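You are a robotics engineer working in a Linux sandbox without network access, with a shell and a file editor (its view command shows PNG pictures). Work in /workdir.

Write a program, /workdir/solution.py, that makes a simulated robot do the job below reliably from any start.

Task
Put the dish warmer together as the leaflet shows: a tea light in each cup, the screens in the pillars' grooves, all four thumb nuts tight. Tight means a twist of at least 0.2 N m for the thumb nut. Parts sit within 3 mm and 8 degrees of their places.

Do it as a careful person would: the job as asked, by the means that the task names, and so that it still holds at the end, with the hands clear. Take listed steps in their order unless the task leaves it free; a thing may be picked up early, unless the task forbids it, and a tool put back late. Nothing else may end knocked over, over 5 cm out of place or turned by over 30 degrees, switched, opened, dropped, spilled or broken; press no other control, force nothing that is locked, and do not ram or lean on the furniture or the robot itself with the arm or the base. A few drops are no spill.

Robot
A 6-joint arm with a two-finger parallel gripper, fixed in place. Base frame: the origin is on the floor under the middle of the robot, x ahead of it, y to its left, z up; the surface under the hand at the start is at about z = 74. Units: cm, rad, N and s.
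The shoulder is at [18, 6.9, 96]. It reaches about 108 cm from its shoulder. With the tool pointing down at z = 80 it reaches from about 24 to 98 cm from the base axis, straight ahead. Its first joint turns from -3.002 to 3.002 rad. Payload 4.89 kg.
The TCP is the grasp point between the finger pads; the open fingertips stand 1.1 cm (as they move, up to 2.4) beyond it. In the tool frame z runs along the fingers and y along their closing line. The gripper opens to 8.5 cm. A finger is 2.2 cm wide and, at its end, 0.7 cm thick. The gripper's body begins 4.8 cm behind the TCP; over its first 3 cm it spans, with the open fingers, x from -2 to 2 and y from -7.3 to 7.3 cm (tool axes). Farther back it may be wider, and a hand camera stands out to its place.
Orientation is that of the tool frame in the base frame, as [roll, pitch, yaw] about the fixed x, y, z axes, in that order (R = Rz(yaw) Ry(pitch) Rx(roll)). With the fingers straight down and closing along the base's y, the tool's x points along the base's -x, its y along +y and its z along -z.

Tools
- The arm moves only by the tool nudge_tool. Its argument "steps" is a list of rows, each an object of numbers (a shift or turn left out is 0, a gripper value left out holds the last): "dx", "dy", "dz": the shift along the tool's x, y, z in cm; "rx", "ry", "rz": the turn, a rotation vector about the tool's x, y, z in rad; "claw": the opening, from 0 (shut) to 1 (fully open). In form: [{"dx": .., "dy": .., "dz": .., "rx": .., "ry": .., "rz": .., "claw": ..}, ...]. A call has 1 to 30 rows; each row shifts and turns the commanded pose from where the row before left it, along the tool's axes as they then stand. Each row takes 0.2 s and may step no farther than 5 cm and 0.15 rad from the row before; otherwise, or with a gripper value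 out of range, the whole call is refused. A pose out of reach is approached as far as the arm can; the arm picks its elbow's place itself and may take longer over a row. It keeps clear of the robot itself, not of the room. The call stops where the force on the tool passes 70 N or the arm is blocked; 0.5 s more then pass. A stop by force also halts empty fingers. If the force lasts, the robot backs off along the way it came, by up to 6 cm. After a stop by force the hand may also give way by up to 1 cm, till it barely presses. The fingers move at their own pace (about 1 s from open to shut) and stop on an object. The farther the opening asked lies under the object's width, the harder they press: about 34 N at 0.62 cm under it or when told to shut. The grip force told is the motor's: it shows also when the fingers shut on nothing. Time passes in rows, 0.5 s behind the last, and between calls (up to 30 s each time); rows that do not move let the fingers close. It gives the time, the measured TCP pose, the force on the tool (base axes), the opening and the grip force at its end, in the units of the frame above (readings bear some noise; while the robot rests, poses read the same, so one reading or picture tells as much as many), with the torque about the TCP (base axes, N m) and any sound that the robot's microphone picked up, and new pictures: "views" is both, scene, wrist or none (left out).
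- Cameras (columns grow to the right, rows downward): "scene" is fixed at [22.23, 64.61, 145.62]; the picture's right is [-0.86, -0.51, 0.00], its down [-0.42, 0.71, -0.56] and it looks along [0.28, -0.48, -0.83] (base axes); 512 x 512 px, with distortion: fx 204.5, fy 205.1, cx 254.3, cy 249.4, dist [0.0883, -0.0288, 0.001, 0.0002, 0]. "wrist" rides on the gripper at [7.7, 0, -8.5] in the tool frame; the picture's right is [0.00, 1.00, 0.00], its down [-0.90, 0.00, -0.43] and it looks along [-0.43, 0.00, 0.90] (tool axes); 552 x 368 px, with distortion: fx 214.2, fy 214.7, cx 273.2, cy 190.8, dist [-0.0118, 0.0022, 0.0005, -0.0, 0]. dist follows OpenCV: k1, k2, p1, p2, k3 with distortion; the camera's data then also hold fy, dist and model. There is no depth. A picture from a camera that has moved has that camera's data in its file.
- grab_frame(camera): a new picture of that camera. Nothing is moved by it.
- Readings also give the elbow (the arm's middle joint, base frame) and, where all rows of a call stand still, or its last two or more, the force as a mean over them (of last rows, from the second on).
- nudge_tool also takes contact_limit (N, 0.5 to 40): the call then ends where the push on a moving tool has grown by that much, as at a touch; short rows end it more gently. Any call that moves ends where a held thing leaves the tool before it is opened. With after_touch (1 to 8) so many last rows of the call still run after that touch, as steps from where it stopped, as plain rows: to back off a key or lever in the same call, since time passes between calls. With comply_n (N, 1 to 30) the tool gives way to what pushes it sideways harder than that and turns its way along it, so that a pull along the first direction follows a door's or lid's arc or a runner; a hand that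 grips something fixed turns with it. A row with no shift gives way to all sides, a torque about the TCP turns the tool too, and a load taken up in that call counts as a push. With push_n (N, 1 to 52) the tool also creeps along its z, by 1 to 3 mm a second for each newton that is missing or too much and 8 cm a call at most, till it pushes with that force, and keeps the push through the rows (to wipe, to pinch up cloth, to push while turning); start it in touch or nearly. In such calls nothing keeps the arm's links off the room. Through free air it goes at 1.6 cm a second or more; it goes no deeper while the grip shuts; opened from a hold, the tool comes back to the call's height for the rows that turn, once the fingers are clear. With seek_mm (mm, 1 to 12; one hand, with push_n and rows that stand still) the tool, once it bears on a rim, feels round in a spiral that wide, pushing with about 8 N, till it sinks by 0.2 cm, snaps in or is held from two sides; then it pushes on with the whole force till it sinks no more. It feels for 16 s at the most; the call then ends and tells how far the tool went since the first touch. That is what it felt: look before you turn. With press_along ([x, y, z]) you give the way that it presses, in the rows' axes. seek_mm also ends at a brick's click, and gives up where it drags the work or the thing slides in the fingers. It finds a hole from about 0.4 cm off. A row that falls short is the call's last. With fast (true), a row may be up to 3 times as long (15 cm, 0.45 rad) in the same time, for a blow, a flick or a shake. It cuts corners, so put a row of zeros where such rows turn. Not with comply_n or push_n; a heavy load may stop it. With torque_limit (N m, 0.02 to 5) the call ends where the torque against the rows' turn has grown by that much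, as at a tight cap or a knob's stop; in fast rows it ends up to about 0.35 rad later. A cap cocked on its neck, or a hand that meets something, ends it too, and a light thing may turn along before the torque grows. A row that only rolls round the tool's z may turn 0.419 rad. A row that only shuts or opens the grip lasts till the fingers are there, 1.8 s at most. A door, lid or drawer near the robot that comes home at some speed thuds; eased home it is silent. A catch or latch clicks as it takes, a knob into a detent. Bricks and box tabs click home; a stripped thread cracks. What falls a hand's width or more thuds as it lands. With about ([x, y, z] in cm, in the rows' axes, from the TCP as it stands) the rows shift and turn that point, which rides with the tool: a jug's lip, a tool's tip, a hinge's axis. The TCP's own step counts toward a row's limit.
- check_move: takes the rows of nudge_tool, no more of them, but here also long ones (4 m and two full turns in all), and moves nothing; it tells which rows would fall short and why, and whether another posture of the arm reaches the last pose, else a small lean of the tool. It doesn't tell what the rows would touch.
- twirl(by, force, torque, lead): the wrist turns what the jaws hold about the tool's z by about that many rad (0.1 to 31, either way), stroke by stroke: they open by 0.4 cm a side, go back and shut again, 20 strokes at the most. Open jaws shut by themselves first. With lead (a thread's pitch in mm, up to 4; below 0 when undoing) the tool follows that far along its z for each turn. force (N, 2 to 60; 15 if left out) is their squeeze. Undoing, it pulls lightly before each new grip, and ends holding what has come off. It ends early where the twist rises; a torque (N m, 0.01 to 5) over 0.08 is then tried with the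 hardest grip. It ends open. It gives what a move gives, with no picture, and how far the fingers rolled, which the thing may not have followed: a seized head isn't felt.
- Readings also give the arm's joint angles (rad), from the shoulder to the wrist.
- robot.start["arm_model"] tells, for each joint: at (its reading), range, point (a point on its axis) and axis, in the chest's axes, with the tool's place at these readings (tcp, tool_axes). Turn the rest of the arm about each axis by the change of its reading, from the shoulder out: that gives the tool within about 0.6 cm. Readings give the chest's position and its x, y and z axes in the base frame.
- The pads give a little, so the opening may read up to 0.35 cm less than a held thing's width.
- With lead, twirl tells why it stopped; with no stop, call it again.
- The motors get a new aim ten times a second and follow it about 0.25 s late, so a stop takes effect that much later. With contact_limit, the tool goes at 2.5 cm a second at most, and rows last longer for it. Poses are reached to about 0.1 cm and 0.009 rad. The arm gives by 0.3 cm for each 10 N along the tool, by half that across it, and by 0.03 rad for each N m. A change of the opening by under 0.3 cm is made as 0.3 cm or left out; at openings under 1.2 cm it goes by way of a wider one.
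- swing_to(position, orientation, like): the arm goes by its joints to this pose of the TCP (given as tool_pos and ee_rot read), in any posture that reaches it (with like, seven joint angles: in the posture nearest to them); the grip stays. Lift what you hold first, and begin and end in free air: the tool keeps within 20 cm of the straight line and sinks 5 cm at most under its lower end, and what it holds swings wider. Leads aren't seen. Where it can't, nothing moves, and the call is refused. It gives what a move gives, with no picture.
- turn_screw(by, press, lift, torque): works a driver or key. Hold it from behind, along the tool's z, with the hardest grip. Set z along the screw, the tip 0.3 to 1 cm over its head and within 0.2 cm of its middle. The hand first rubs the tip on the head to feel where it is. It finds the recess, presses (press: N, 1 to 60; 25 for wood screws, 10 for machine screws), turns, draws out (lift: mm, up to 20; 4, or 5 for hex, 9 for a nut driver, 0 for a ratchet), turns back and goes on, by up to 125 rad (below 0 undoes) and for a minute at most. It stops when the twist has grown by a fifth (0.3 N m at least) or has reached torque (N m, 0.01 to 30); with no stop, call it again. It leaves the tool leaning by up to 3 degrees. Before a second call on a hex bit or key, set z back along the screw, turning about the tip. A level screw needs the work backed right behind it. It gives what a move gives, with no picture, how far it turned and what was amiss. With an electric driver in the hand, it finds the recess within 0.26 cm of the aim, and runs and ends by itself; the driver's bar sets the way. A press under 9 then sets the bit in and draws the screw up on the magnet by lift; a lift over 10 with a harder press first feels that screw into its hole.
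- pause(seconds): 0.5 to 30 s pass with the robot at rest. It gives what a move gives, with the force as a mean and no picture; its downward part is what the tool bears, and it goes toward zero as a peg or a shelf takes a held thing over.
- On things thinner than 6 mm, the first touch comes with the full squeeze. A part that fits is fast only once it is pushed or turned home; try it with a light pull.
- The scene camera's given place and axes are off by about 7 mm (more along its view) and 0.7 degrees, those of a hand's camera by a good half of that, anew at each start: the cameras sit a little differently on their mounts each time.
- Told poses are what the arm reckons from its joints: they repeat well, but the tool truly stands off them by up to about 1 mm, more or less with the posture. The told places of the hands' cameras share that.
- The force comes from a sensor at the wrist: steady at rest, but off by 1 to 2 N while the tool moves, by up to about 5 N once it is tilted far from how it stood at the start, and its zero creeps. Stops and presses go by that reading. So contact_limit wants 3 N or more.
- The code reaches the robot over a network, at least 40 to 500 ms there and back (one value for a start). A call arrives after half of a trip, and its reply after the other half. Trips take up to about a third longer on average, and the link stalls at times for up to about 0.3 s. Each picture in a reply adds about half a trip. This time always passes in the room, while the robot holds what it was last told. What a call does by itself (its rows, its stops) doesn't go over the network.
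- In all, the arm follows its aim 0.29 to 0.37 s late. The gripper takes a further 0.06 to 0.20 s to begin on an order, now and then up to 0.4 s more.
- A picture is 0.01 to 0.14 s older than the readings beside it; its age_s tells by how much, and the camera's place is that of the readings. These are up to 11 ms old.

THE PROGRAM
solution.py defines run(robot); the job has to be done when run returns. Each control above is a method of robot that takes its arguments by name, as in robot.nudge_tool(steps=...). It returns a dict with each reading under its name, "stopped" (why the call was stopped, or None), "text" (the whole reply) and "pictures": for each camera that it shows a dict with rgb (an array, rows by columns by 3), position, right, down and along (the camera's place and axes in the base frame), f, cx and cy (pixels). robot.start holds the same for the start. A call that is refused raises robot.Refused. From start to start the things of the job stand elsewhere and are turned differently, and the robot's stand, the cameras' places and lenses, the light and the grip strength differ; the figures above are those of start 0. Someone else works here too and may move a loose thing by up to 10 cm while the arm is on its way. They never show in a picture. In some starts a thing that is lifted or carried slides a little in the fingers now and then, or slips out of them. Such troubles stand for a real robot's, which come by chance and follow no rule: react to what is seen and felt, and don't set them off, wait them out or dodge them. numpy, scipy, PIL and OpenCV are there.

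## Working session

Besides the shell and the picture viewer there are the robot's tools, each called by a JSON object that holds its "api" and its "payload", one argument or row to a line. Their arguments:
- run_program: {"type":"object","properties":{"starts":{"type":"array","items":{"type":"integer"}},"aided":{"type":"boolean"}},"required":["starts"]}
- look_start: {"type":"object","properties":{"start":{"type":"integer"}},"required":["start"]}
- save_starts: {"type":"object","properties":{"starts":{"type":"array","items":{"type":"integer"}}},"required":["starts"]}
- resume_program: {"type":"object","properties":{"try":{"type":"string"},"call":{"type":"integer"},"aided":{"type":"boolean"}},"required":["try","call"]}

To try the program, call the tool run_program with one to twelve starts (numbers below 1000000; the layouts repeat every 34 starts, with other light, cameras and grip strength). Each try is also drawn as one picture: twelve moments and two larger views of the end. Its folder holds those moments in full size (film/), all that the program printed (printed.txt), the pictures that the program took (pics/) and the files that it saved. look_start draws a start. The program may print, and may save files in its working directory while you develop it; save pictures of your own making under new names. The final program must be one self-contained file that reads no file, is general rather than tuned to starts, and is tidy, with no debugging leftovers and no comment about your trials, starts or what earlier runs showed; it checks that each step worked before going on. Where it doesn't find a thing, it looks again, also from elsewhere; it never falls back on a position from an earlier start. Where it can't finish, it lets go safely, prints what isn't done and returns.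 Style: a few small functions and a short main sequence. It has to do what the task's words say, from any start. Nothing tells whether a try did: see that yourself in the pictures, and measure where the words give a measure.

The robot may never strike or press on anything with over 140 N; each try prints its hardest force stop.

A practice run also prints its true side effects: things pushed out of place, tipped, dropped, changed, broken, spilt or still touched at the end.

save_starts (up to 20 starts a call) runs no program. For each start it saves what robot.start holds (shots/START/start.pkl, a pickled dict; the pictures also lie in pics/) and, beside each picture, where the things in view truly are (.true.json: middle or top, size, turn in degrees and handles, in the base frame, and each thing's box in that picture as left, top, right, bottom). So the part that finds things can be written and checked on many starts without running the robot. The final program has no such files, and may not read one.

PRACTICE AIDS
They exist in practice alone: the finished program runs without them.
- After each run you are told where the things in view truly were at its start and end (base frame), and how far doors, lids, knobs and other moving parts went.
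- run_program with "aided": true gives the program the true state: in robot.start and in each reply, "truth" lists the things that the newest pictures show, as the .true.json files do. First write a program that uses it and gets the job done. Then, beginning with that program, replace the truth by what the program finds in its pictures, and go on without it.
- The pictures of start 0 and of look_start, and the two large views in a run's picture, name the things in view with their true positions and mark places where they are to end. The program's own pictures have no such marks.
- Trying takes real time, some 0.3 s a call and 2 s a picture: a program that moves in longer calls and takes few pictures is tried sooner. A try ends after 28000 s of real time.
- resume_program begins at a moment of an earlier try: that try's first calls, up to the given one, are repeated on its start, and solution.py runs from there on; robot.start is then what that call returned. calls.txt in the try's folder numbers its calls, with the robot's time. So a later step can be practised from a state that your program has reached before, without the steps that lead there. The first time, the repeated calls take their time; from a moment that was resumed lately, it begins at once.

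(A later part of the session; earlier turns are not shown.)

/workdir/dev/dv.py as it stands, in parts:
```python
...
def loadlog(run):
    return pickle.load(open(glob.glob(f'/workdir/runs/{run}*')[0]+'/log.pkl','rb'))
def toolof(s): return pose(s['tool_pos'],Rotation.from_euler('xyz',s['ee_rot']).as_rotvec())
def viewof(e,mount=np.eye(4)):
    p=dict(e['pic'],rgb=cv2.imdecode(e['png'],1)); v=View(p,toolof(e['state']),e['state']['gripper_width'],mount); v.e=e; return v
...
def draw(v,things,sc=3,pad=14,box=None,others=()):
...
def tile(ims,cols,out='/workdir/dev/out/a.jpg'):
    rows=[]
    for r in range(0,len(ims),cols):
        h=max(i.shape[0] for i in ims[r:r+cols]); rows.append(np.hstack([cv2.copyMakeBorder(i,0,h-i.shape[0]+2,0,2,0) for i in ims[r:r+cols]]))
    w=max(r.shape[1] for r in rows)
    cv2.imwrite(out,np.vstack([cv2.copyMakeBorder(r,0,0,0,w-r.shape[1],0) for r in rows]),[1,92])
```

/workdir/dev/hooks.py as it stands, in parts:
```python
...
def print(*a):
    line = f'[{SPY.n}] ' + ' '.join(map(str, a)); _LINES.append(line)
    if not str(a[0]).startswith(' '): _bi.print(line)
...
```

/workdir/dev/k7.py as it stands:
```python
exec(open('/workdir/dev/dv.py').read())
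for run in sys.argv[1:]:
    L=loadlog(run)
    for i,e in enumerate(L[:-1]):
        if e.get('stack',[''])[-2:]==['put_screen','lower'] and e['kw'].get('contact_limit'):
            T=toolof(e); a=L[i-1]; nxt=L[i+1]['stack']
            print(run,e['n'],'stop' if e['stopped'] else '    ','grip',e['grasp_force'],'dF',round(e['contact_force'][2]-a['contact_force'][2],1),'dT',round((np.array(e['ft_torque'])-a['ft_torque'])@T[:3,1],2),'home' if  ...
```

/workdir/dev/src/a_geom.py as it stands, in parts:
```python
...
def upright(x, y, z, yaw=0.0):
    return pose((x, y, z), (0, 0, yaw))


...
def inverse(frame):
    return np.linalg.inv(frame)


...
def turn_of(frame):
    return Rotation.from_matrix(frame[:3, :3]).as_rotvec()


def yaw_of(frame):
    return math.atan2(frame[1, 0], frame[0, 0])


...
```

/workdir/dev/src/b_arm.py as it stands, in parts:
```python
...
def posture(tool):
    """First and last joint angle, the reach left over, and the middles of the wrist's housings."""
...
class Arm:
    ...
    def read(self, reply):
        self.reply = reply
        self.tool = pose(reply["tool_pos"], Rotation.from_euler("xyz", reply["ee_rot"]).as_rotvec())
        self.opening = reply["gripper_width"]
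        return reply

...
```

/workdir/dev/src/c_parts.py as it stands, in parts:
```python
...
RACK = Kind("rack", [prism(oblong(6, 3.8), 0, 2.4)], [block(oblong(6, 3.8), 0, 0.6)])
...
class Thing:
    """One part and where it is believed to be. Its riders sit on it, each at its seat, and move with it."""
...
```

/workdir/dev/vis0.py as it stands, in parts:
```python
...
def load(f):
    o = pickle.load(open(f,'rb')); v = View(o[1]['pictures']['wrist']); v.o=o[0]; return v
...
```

View /workdir/dev/out/a.jpg

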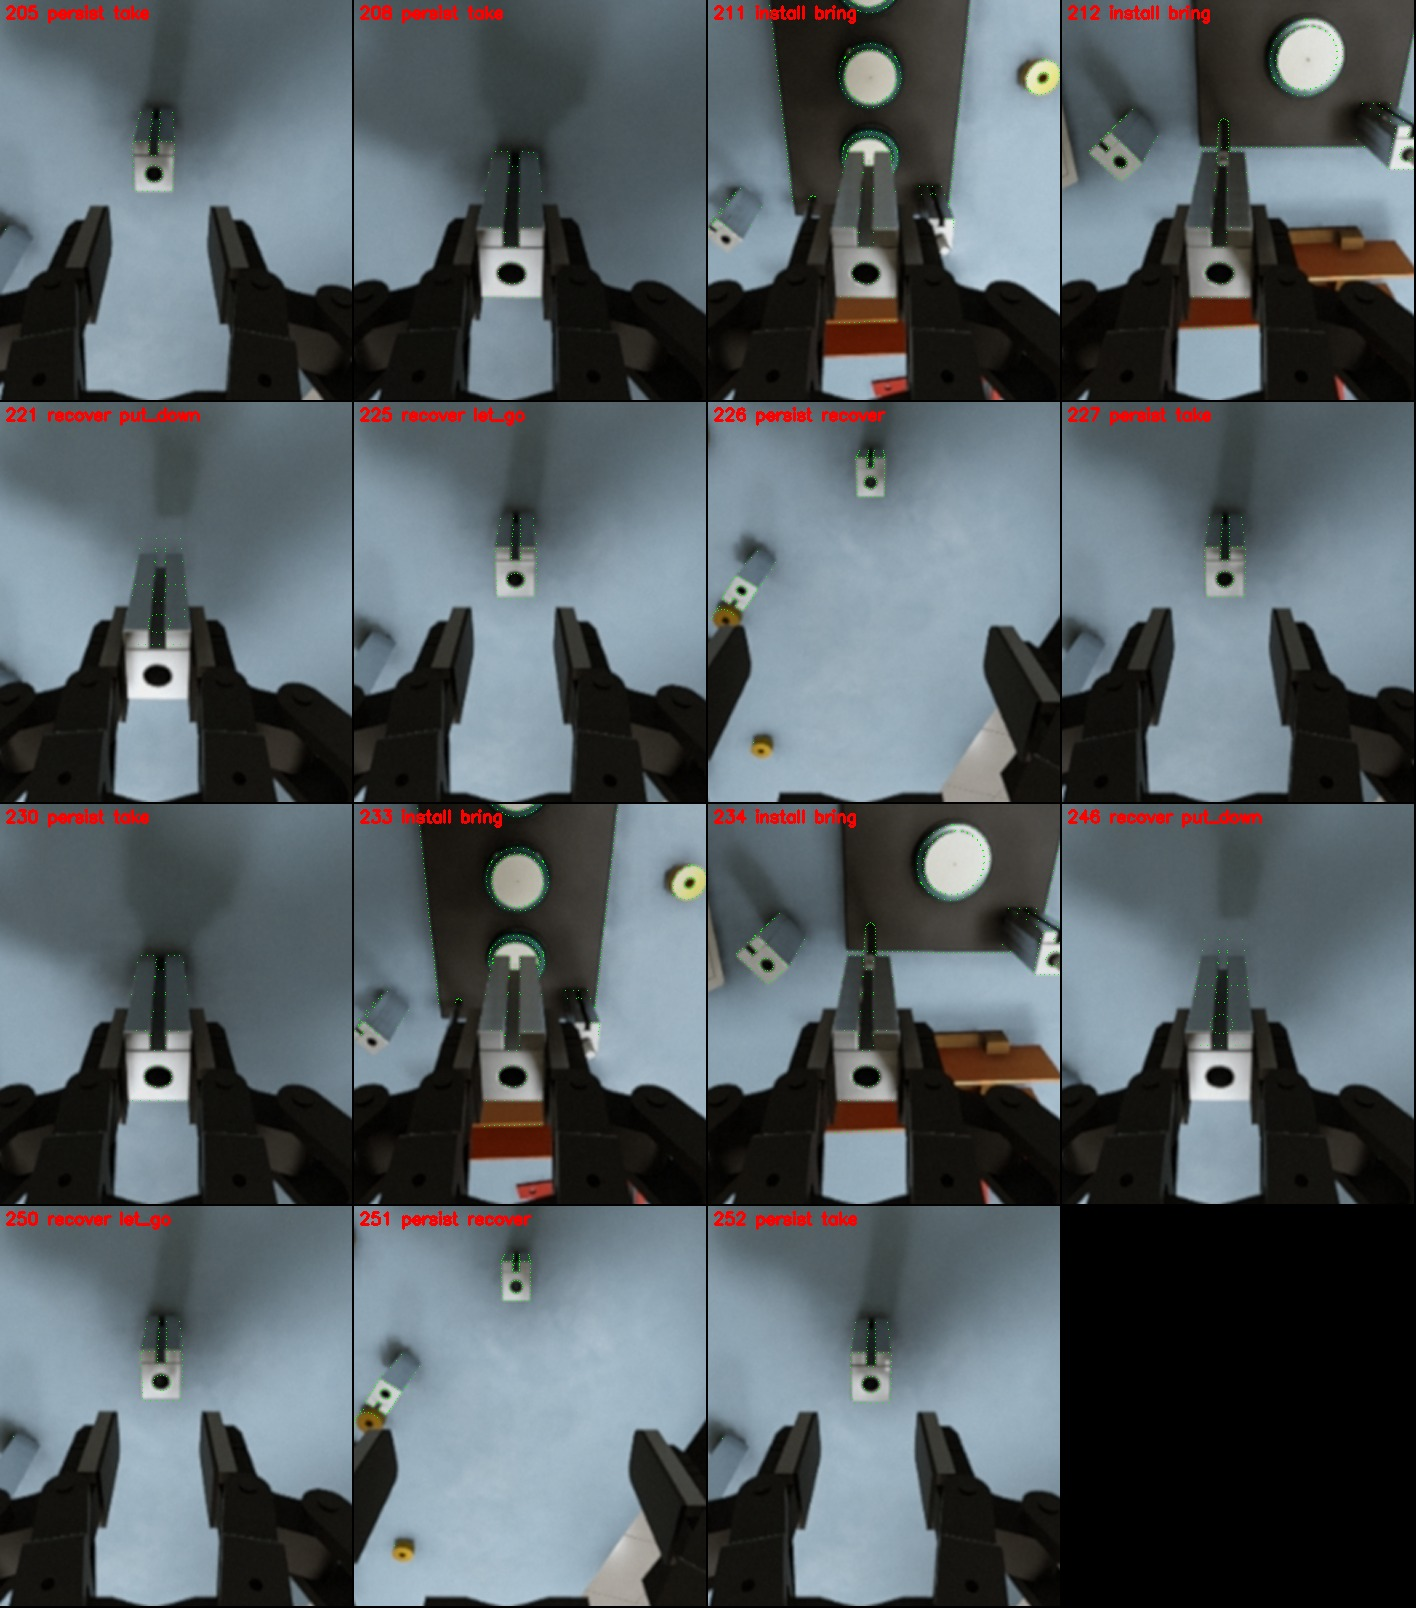

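```bash
cd /workdir; L(){ awk -F'[][]' -v a=$2 -v b=$3 '$2>=a && $2<=b' runs/$1/lines.txt | cut -c1-130; echo; }; L 021_start0 185 204;  L 021_start0 230 300; sed -i "s/\[-2:\]==\['put_screen','lower'\]/[2:3]==['put_screen'] and e['stack'][3]=='lower'/" dev/k7.py; python dev/k7.py 021_start{0,1,2,4,5,6,7,8}
```

```text
[185]     lower pillar 7.1 -> 7.81 True [0.2, 0.0, 0.5] [0.04, -0.01, 0.04]
[188]     lower pillar 7.1 -> 7.82 True [-0.1, 0.0, 0.4] [0.04, -0.06, 0.0]
[191]     lower pillar 7.1 -> 7.81 True [0.1, -0.1, 0.3] [0.04, -0.03, 0.04]
[194]     lower pillar 7.1 -> 7.8 True [0.2, -0.1, 0.4] [0.04, -0.03, 0.0]
[197]     lower pillar 7.1 -> 7.08 False [-0.6, -0.1, -0.7] [0.0, 0.02, 0.02]
[198]     lower pillar -0.5 -> 3.95 True [-0.7, -0.2, -1.6] [0.05, 0.0, 0.0]
[199]     lower pillar -0.5 -> -0.08 True [-0.6, -0.3, 0.4] [0.0, 0.0, 0.02]
[203]     base [0.02 0.09] -0.0019 [0.59 0.26]
[203]   seat pillar [-0.02  0.1   0.1 ] [ 0.011 -0.001  0.001] 0.77

[233]     held [ 0.02  0.01 -0.  ] [-0.     0.001  0.001] [0.83 0.75] at [-0.08  0.03  5.7 ]
[233]     base [-0.02 -0.02] -0.0013 [0.87 0.59]
[234]     held [ 0.01  0.01 -0.  ] [-0.  0. -0.] [0.85 0.75] at [-0.07  0.04  5.7 ]
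[234]     base [0.02 0.01] 0.0011 [0.75 0.52]
[237]     lower pillar 7.1 -> 7.88 True [0.1, 0.1, 0.3] [0.01, -0.05, 0.04]
[240]     lower pillar 7.1 -> 7.15 False [-1.5, -0.1, -0.5] [0.03, 0.11, 0.0]
[241]     lower pillar -0.5 -> 3.41 True [-0.7, 0.0, -1.6] [-0.01, -0.02, 0.03]
[242]     lower pillar -0.5 -> 2.81 True [-0.9, -0.4, -1.2] [0.03, -0.01, 0.02]
[243]     lower pillar -0.5 -> 2.27 True [-0.6, -0.2, -1.5] [0.05, -0.05, 0.02]
[243] Trouble: the pillar sticks 2.3 cm over its seat.
[246]     held [-0.   -0.03  0.  ] [ 0.     0.001 -0.   ] [0.77 0.75] at [-0.07  0.01  5.71]
[258]     held [0.02 0.01 0.  ] [ 0.     0.001 -0.001] [0.8  0.75] at [-0.01  0.02  5.69]
[258]     base [-0.01 -0.01] -0.0011 [0.87 0.59]
[259]     held [-0. -0.  0.] [-0.     0.    -0.001] [0.84 0.75] at [-0.01  0.01  5.7 ]
[259]     base [0.02 0.01] 0.0007 [0.74 0.53]
[262]     lower pillar 7.1 -> 7.12 False [-1.1, -0.2, -0.5] [0.03, 0.03, 0.01]
[263]     lower pillar -0.5 -> 0.0 True [-0.9, 0.0, -0.4] [-0.01, -0.03, 0.0]
[266]     base [0.03 0.04] 0.0001 [0.77 0.45]
[266]   seat pillar [0.08 0.02 0.13] [ 0.001 -0.011 -0.   ] 0.7
[274]     held [-0.06  0.   -0.  ] [ 0.    -0.002 -0.   ] [0.89 0.75] at [-0.07  0.    5.7 ]
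[274]     base [-0.06 -0.06] -0.0004 [0.87 0.57]
[275]     held [ 0.01 -0.01  0.01] [ 0.    -0.001  0.   ] [0.83 0.75] at [-0.06 -0.01  5.7 ]
[275]     base [-0.04  0.  ] -0.0012 [0.74 0.56]
[278]     lower pillar 7.1 -> 7.77 True [-1.1, -0.8, -1.8] [-0.02, 0.01, 0.01]
[281]     lower pillar 7.1 -> 7.06 False [-1.0, -0.1, -1.1] [0.04, 0.0, 0.02]
[282]     lower pillar -0.5 -> 1.35 True [-2.9, -0.6, -1.8] [-0.01, -0.02, 0.03]
[283]     lower pillar -0.5 -> -0.05 True [-1.6, 0.1, 0.2] [-0.02, -0.06, 0.04]
[286]     base [-0.04  0.06] 0.0009 [0.8  0.48]
[286]   seat pillar [0.04 0.01 0.06] [-0.    -0.005  0.001] 0.81
[294]     held [-0.02  0.11 -0.01] [ 0.  0. -0.] [0.8 0.7] at [-0.12 -0.3   5.81]
[294]     base [ 0.1  -0.05] 0.0005 [0.77 1.  ]
[295]     held [-0.01  0.   -0.01] [-0.  0. -0.] [0.82 0.72] at [-0.13 -0.29  5.8 ]
[295]     base [-0.01  0.  ] 0.0005 [0.78 0.9 ]
[298]     lower pillar 7.1 -> 7.14 False [-0.3, -0.5, -1.0] [-0.02, -0.05, 0.03]
[299]     lower pillar -0.5 -> 0.01 True [-0.1, 0.0, -0.1] [0.02, -0.04, 0.04]

021_start0 320      grip 28.8 dF 3.5 dT -0.34  
021_start0 327 stop grip 29.2 dF 1.0 dT -0.04  
021_start0 334 stop grip 29.2 dF -0.3 dT 0.01  
021_start0 343 stop grip 28.8 dF -0.6 dT -0.02  
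021_start0 350 stop grip 29.1 dF -0.2 dT -0.03  
021_start0 357      grip 28.7 dF -0.3 dT -0.03 home 
021_start0 377 stop grip 28.7 dF -0.2 dT -0.0  
021_start0 384 stop grip 29.1 dF -0.4 dT 0.07  
021_start0 391 stop grip 28.7 dF -0.6 dT 0.04  
021_start0 398 stop grip 29.4 dF -0.6 dT -0.07  
021_start0 405      grip 29.1 dF 0.0 dT -0.01 home 
021_start1 208      grip 16.0 dF 1.2 dT 0.12 home 
021_start1 228      grip 16.5 dF 0.3 dT -0.11 home 
021_start2 204      grip 19.4 dF -0.5 dT 0.13 home 
021_start2 224      grip 19.4 dF 0.5 dT -0.11 home 
021_start4 239      grip 29.9 dF -0.1 dT -0.02 home 
021_start4 259      grip 30.2 dF -0.1 dT 0.13 home 
021_start5 203      grip 26.4 dF 3.3 dT 0.14 home stuck
021_start6 202 stop grip 33.9 dF -0.1 dT -0.03  
021_start6 211 stop grip 34.0 dF 0.4 dT 0.01  
021_start6 218 stop grip 33.7 dF -0.9 dT 0.01  
021_start6 227 stop grip 34.1 dF -0.2 dT -0.03  
021_start6 238      grip 34.6 dF -0.1 dT -0.05 home 
021_start6 258      grip 34.1 dF 0.2 dT 0.01 home 
021_start7 205      grip 26.6 dF -0.4 dT 0.01 home 
021_start8 209      grip 20.6 dF 3.2 dT 0.14 home stuck
021_start8 239      grip 20.7 dF 0.2 dT -0.08 home 
021_start8 259      grip 20.7 dF 2.8 dT 0.23  
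021_start8 266      grip 20.4 dF 0.8 dT -0.09 home 
```

```bash
cd /workdir; cat > dev/k8.py <<'E'
import sys,re,glob,numpy as np,collections
for run in sys.argv[1:]:
  for d in sorted(glob.glob(f'/workdir/runs/{run}*')):
    try: T=open(d+'/lines.txt').read().splitlines()
    except: continue
    out=[]; tries=collections.defaultdict(list); n=0
    for l in T:
        v=[list(map(float,x.split())) for x in re.findall(r'\[([-\d\.e ]+)\]',l) if ',' not in x]
        if ' held ' in l and 'Trouble' not in l and (np.abs(v[1]).max()>0.2 or v[3][0]<0.45): out.append(f'{int(v[0][0])}:{v[1]} r{v[2][1]} s{v[3][0]}')
        if ' lower ' in l and ' -0.5 ->' not in l and ' 5.2 ->' not in l: n+=1
        if ' seat ' in l and 'Trouble' not in l: tries[l.split()[2][:3]].append(n); n=0
    print(d.split('/')[-1],' '.join(f'{k}{v}' for k,v in tries.items()).replace(', ',','),'|',' '.join(out))
E
python dev/k8.py 020 021; python dev/lv.py 021_start4 4 0.72 264-335
```

```text
020_start0  | 
020_start1 cup[1,1,1] tea[1,1] | 92:[-0.02, 0.01, 0.24] r0.005 s0.93
020_start3 cup[1,1,1] tea[1,1,1] pil[1,1,1,1] scr[1,1] gra[1] thu[1,1,1,1] | 181:[-0.09, -0.05, 0.0] r-0.0 s0.41 201:[-0.11, 0.05, 0.0] r0.0 s0.39
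020_start4 cup[1,1,9] tea[1,1,1] pil[1,1] | 
021_start0 cup[5,5,1] tea[1,1,1] pil[5,4,2,1] scr[6,5] | 
021_start1 cup[1,1,1] tea[1,1,1] pil[1,1,1,1] scr[1,1] gra[1] thu[1] | 312:[0.03, 0.01, 0.01] r0.0 s0.12 314:[-0.01, 0.0, -0.0] r-0.0 s0.11 316:[0.01, -0.01, 0.0] r0.0 s0.07
021_start2 cup[1,1,1] tea[1,1,1] pil[1,1,1,1] scr[1,1] gra[1] thu[1] | 291:[0.05, -0.01, 1.06] r-0.0 s0.07 293:[0.09, -0.02, 0.81] r-0.004 s0.1 295:[0.08, 0.01, 0.58] r-0.001 s0.07
021_start4 cup[1,1,1] tea[1,1,1] pil[1,1,1,1] scr[1,1] gra[2] thu[1,1,1,1] | 
021_start5 cup[1,1,1] tea[1,1,1] pil[1,1,1,1] | 209:[-4.64, 0.02, 0.01] r0.0 s0.19 211:[-1.3, 0.01, 0.0] r-0.0 s0.18 213:[-1.59, -0.13, 0.0] r-0.0 s0.62 225:[-1.89, 0.0, 0.69] r-0.0 s0.83
021_start6 cup[1,1,1] tea[1,1,1] pil[1,1,1,4] scr[5,1] gra[6] thu[2,1,1,1] | 
021_start7 cup[1,1,1] tea[1,1,1] pil[1,1,1,1] scr[1] | 218:[-1.77, 0.0, 0.0] r-0.0 s0.7 225:[0.68, 0.04, -0.0] r0.0 s0.77 237:[0.57, -0.04, -0.0] r-0.0 s0.78
021_start8 cup[1,1,1] tea[1,1,1] pil[1,1,1,1] scr[2,2] gra[1] | 63:[-0.06, 0.04, 0.42] r0.023 s0.58 215:[-0.4, 0.01, 0.0] r0.0 s0.59 285:[0.02, -0.0, 0.4] r-0.001 s0.86 316:[0.01, -0.0, 0.0] r0.0 s0.03 318:[0.02, -0.01, 0.0] r0.0 s0.04 320:[0.02, -0.01, 0.01] r0.0 s0.04
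```

View /workdir/dev/out/a.jpg

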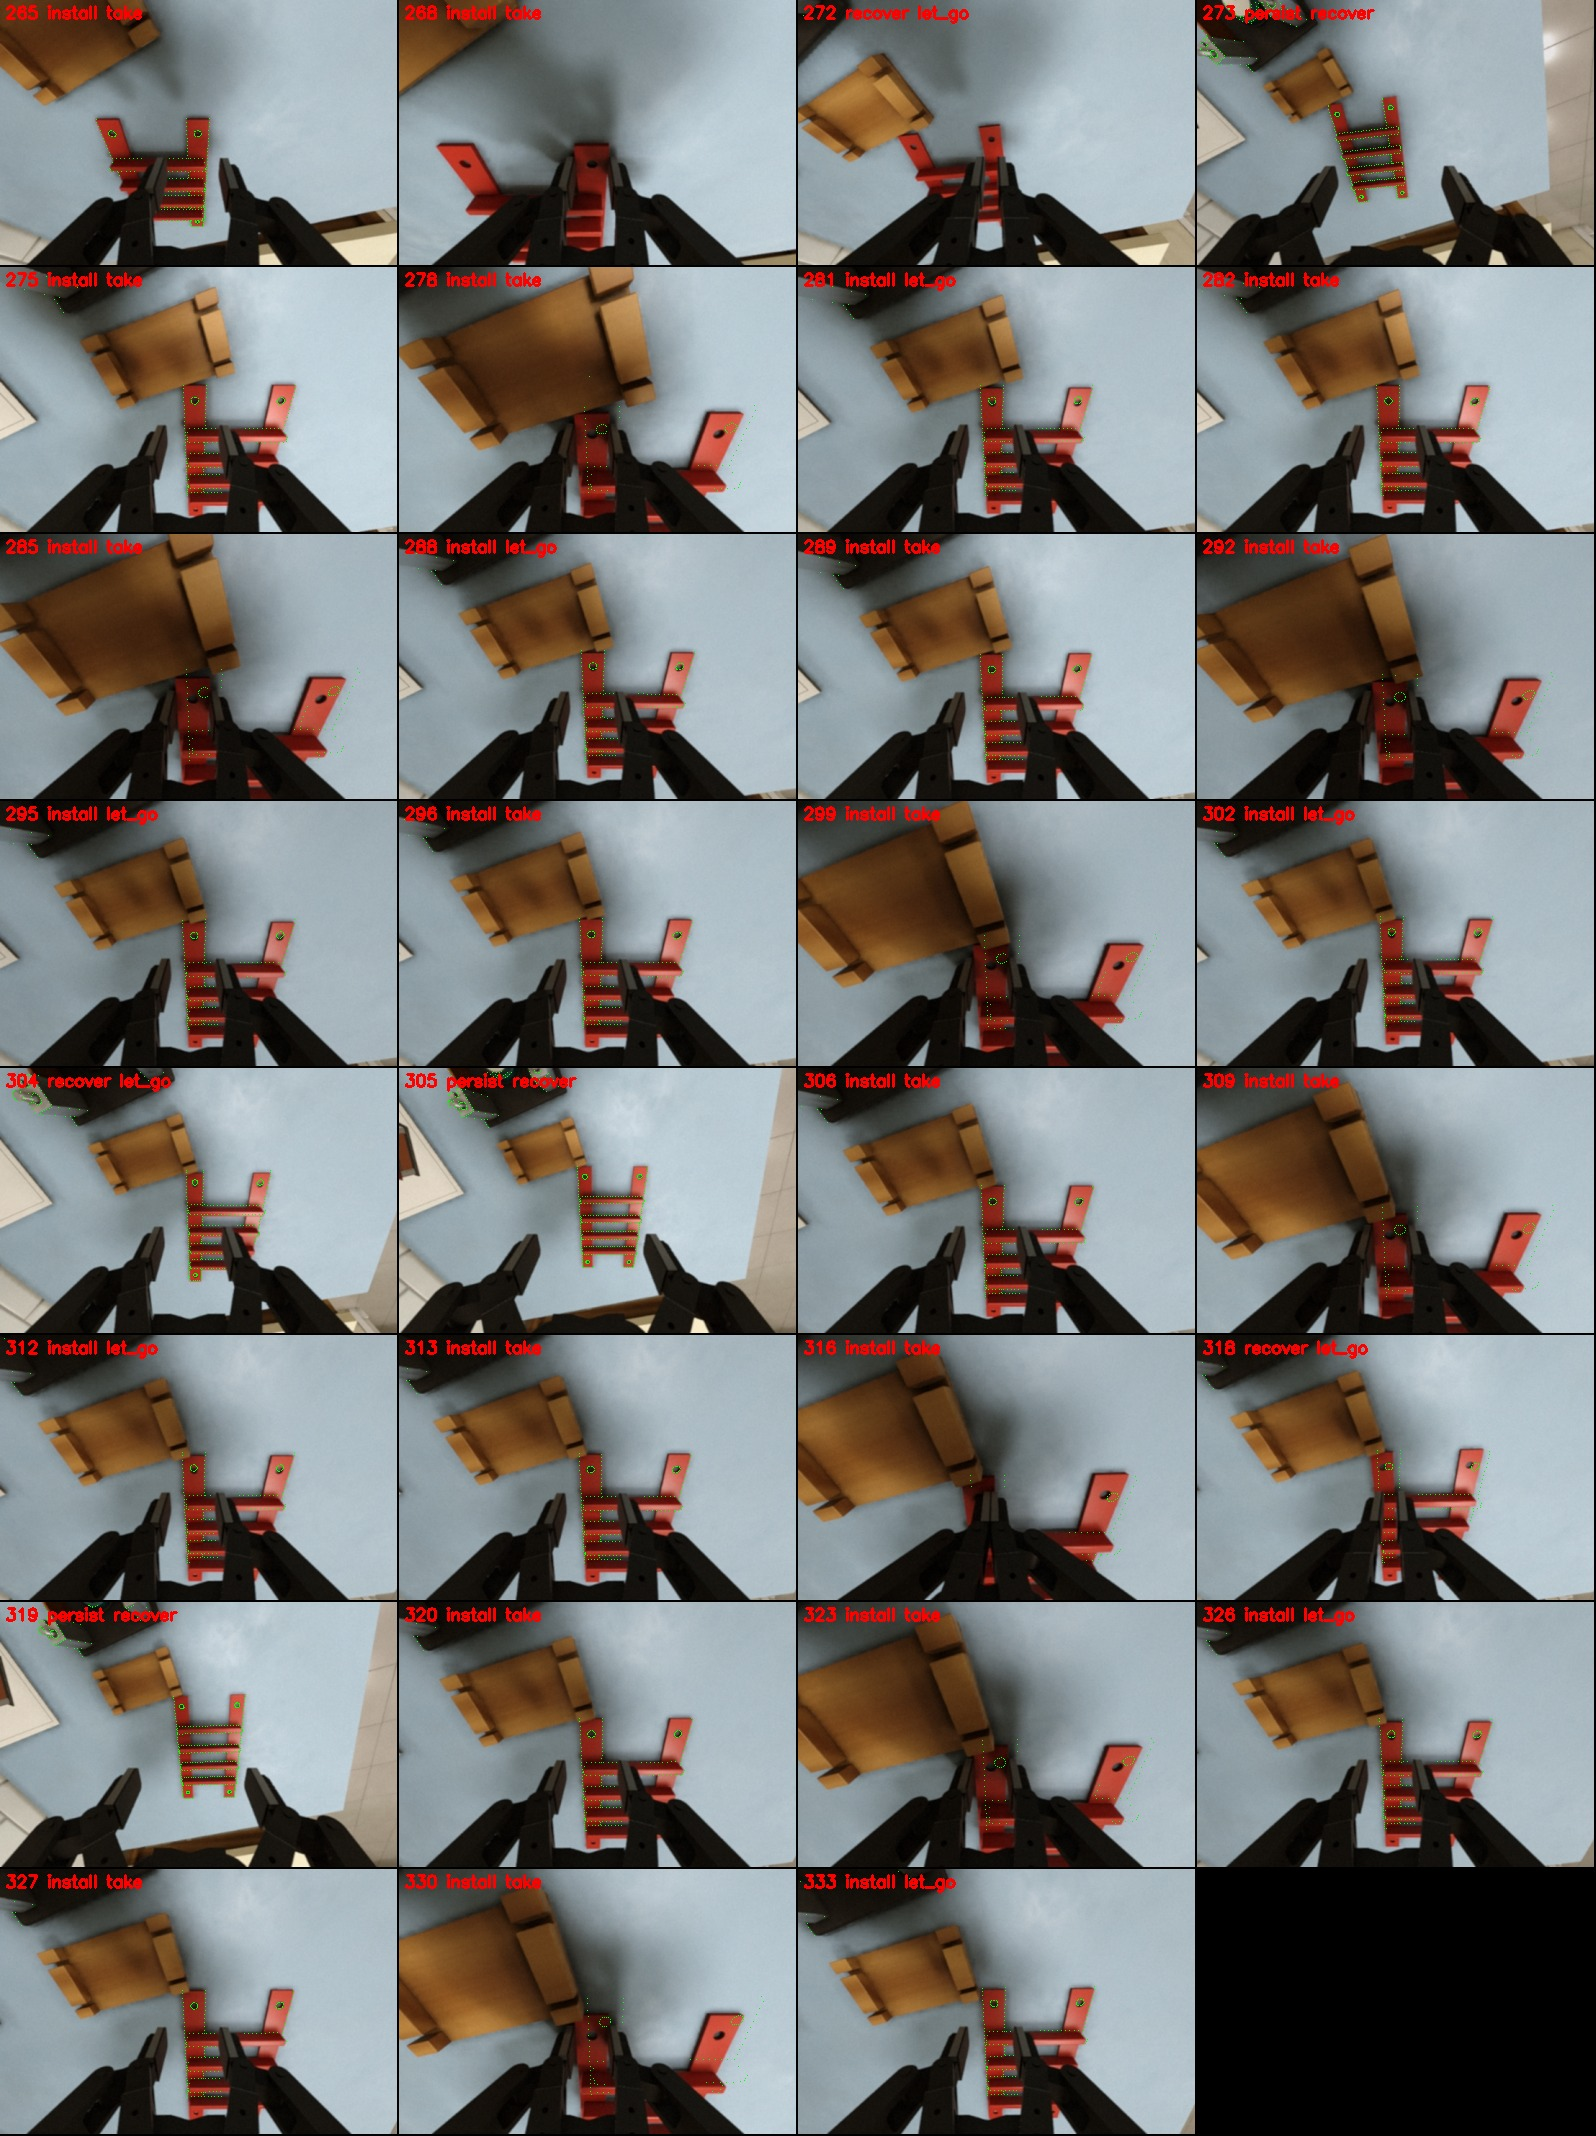

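```bash
cd /workdir; cat > dev/k9.py <<'E'
exec(open('/workdir/dev/lv.py').read().split("if __name__")[0])
for d in sorted(glob.glob('/workdir/runs/02[01]*')):
    S=pickle.load(open(d+'/state.pkl','rb')); print(d[-10:],[(n,p[:2,3].round(1),round(yaw_of(p),2)) for n,p,_,_ in S['things'] if n in('rack','leaflet')])
L=loadlog('021_start4'); ims=[]
for e in L:
    if e['n'] in (273,319,275,278):
        v=viewof(e,e['world']['mount']); ims.append(draw(v,[Thing(RACK,upright(92.25,-19.45,74,-math.pi/4))],sc=2,box=(0,0,380,220)))
tile(ims,2)
E
python dev/k9.py
```

```text
020_start0 []
020_start1 [('leaflet', array([ 78., -50.]), -0.77), ('rack', array([ 81.7, -15.9]), 2.36)]
020_start3 [('leaflet', array([ 90., -50.]), -0.81), ('rack', array([ 92.1, -19.3]), 2.36)]
020_start4 [('leaflet', array([ 93., -47.]), -0.76)]
021_start0 [('leaflet', array([80., 11.]), -0.01), ('rack', array([64.2, 41.4]), 0.01)]
021_start1 [('leaflet', array([ 77., -51.]), -0.76), ('rack', array([ 81.7, -15.9]), 2.36)]
021_start2 [('leaflet', array([ 93., -37.]), -0.85), ('rack', array([ 92.2, -12.3]), 2.37)]
021_start4 [('leaflet', array([ 93., -47.]), -0.76)]
021_start5 [('leaflet', array([ 87., -50.]), -0.73), ('rack', array([ 85. , -26.8]), 2.37)]
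021_start6 [('leaflet', array([ 86., -43.]), -0.78), ('rack', array([ 88.6, -16. ]), 2.37)]
021_start7 [('leaflet', array([ 87., -53.]), -0.79), ('rack', array([ 88.7, -23.1]), 2.36)]
021_start8 [('leaflet', array([ 84., -43.]), -0.78)]
```

View /workdir/dev/out/a.jpg

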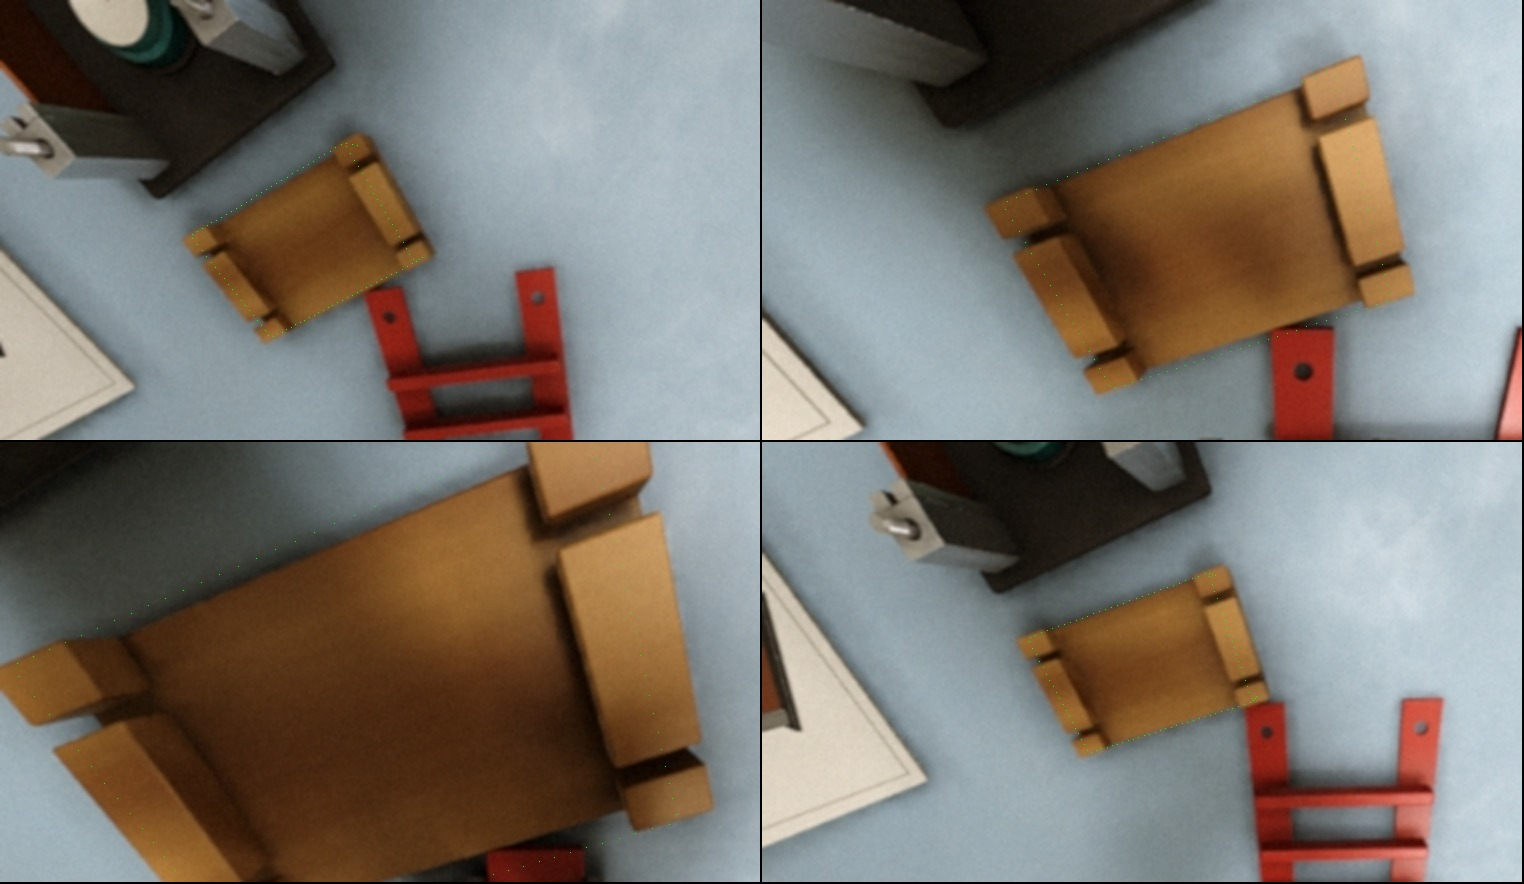

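```bash
cd /workdir; cat > dev/k10.py <<'E'
exec(open('/workdir/dev/dv.py').read())
for run in sys.argv[1:]:
  for d in sorted(glob.glob(f'/workdir/runs/{run}*')):
    L=pickle.load(open(d+'/log.pkl','rb')); S=pickle.load(open(d+'/state.pkl','rb')); cur=[]; out=[]
    print(d.split('/')[-1],'mount',S['mount'][:3,3].round(2),turn_of(S['mount']).round(4),'cal views',sum('calibrate' in e['stack'] and 'png' in e for e in L))
    for i,e in enumerate(L):
        st=e['stack']
        if e['kw'].get('contact_limit') and ('feel_in' in st or ('put_screen' in st and 'level_screen' not in st and 'press_home' not in st)): cur.append(toolof(L[i-1])); nm=[s for s in st if s.startswith('put_')][0][4:]
        if 'bring' in st and cur or 'check_seat' in st and cur:
            if len(cur)>1: D=inverse(cur[0])@cur[-1]; out.append(f"{e['n']} {nm}x{len(cur)} {D[:2,3].round(2)} {turn_of(D)[2]:.3f} j6={posture(cur[0])[1]:.1f}")
            cur=[]
    print('   ','\n    '.join(out))
E
python dev/k10.py 020_start4 021_start{0,4,6,8}; for s in 1 2 5 7; do python dev/k10.py 021_start$s | head -1; done; grep -E "seat (cup|pil)" runs/021_start0/lines.txt; python -c "
import numpy as np,sys
exec(open('/workdir/dev/dv.py').read())
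for s in (0,1,2,5,8): m=np.load(f'dev/mount_start{s}.npy'); print(s,m[:3,3].round(2),turn_of(m).round(4))"
```

```text
020_start4 mount [ 0.32 -0.24 -0.46] [-0.004  0.001  0.001] cal views 10
    112 cupx9 [0.1  0.18] -0.002 j6=-1.4
021_start0 mount [ 0.27  0.6  -0.33] [ 0.007 -0.003  0.   ] cal views 10
    55 cupx5 [-0.12 -0.03] 0.000 j6=1.5
    83 cupx5 [-0.07  0.06] 0.000 j6=-0.7
    202 on_rodsx5 [-0.12  0.02] -0.000 j6=1.9
    257 on_rodsx2 [-0.14 -0.04] 0.000 j6=-1.3
    286 on_rodsx2 [-0.12  0.04] -0.000 j6=1.4
    361 screenx6 [-0.09  0.03] -0.003 j6=-1.5
    409 screenx5 [0.02 0.01] -0.006 j6=-1.5
021_start4 mount [ 0.35 -0.23 -0.47] [-0.003  0.     0.001] cal views 10
    357 on_rodsx2 [ 0.06 -0.14] 0.000 j6=0.1
021_start6 mount [ 0.4   0.22 -0.16] [ 0.005  0.003 -0.   ] cal views 10
    186 on_rodsx4 [ 0.01 -0.13] 0.000 j6=1.5
    242 screenx5 [-0.03  0.03] -0.005 j6=-1.4
    318 on_rodsx6 [0.11 0.02] -0.002 j6=0.1
    339 nutx2 [-0.1  -0.05] 0.000 j6=-1.5
021_start8 mount [-0.19  0.04 -0.09] [ 0.002  0.    -0.002] cal views 10
    270 screenx2 [-0.17 -0.03] 0.000 j6=-0.1
021_start1 mount [0.34 0.25 0.93] [-0.003  0.006 -0.   ] cal views 10
021_start2 mount [ 0.05 -0.3  -0.41] [ 0.001 -0.003 -0.009] cal views 10
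021_start5 mount [-0.45 -0.31 -0.98] [0.005 0.004 0.004] cal views 10
021_start7 mount [0.02 0.05 0.5 ] [ 0.001  0.007 -0.005] cal views 10
[55]   seat cup [-0.04  0.04  0.17] [-0.006  0.016  0.   ] 1.0
[83]   seat cup [0.03 0.02 0.14] [-0.    -0.007  0.   ] 1.0
[110]   seat cup [-0.01  0.06  0.07] [0.004 0.014 0.   ] 1.0
[203]   seat pillar [-0.02  0.1   0.1 ] [ 0.011 -0.001  0.001] 0.77
[266]   seat pillar [0.08 0.02 0.13] [ 0.001 -0.011 -0.   ] 0.7
[286]   seat pillar [0.04 0.01 0.06] [-0.    -0.005  0.001] 0.81
[302]   seat pillar [0.12 0.03 0.04] [-0.004 -0.01   0.003] 0.7
0 [ 0.14  0.58 -0.33] [ 0.006  0.001 -0.   ]
1 [0.41 0.28 0.95] [-0.004  0.005  0.002]
2 [ 0.06 -0.25 -0.47] [ 0.001 -0.005 -0.007]
5 [-0.54 -0.05 -0.14] [0.001 0.007 0.008]
8 [-0.15  0.07 -0.08] [ 0.001  0.001 -0.002]
```

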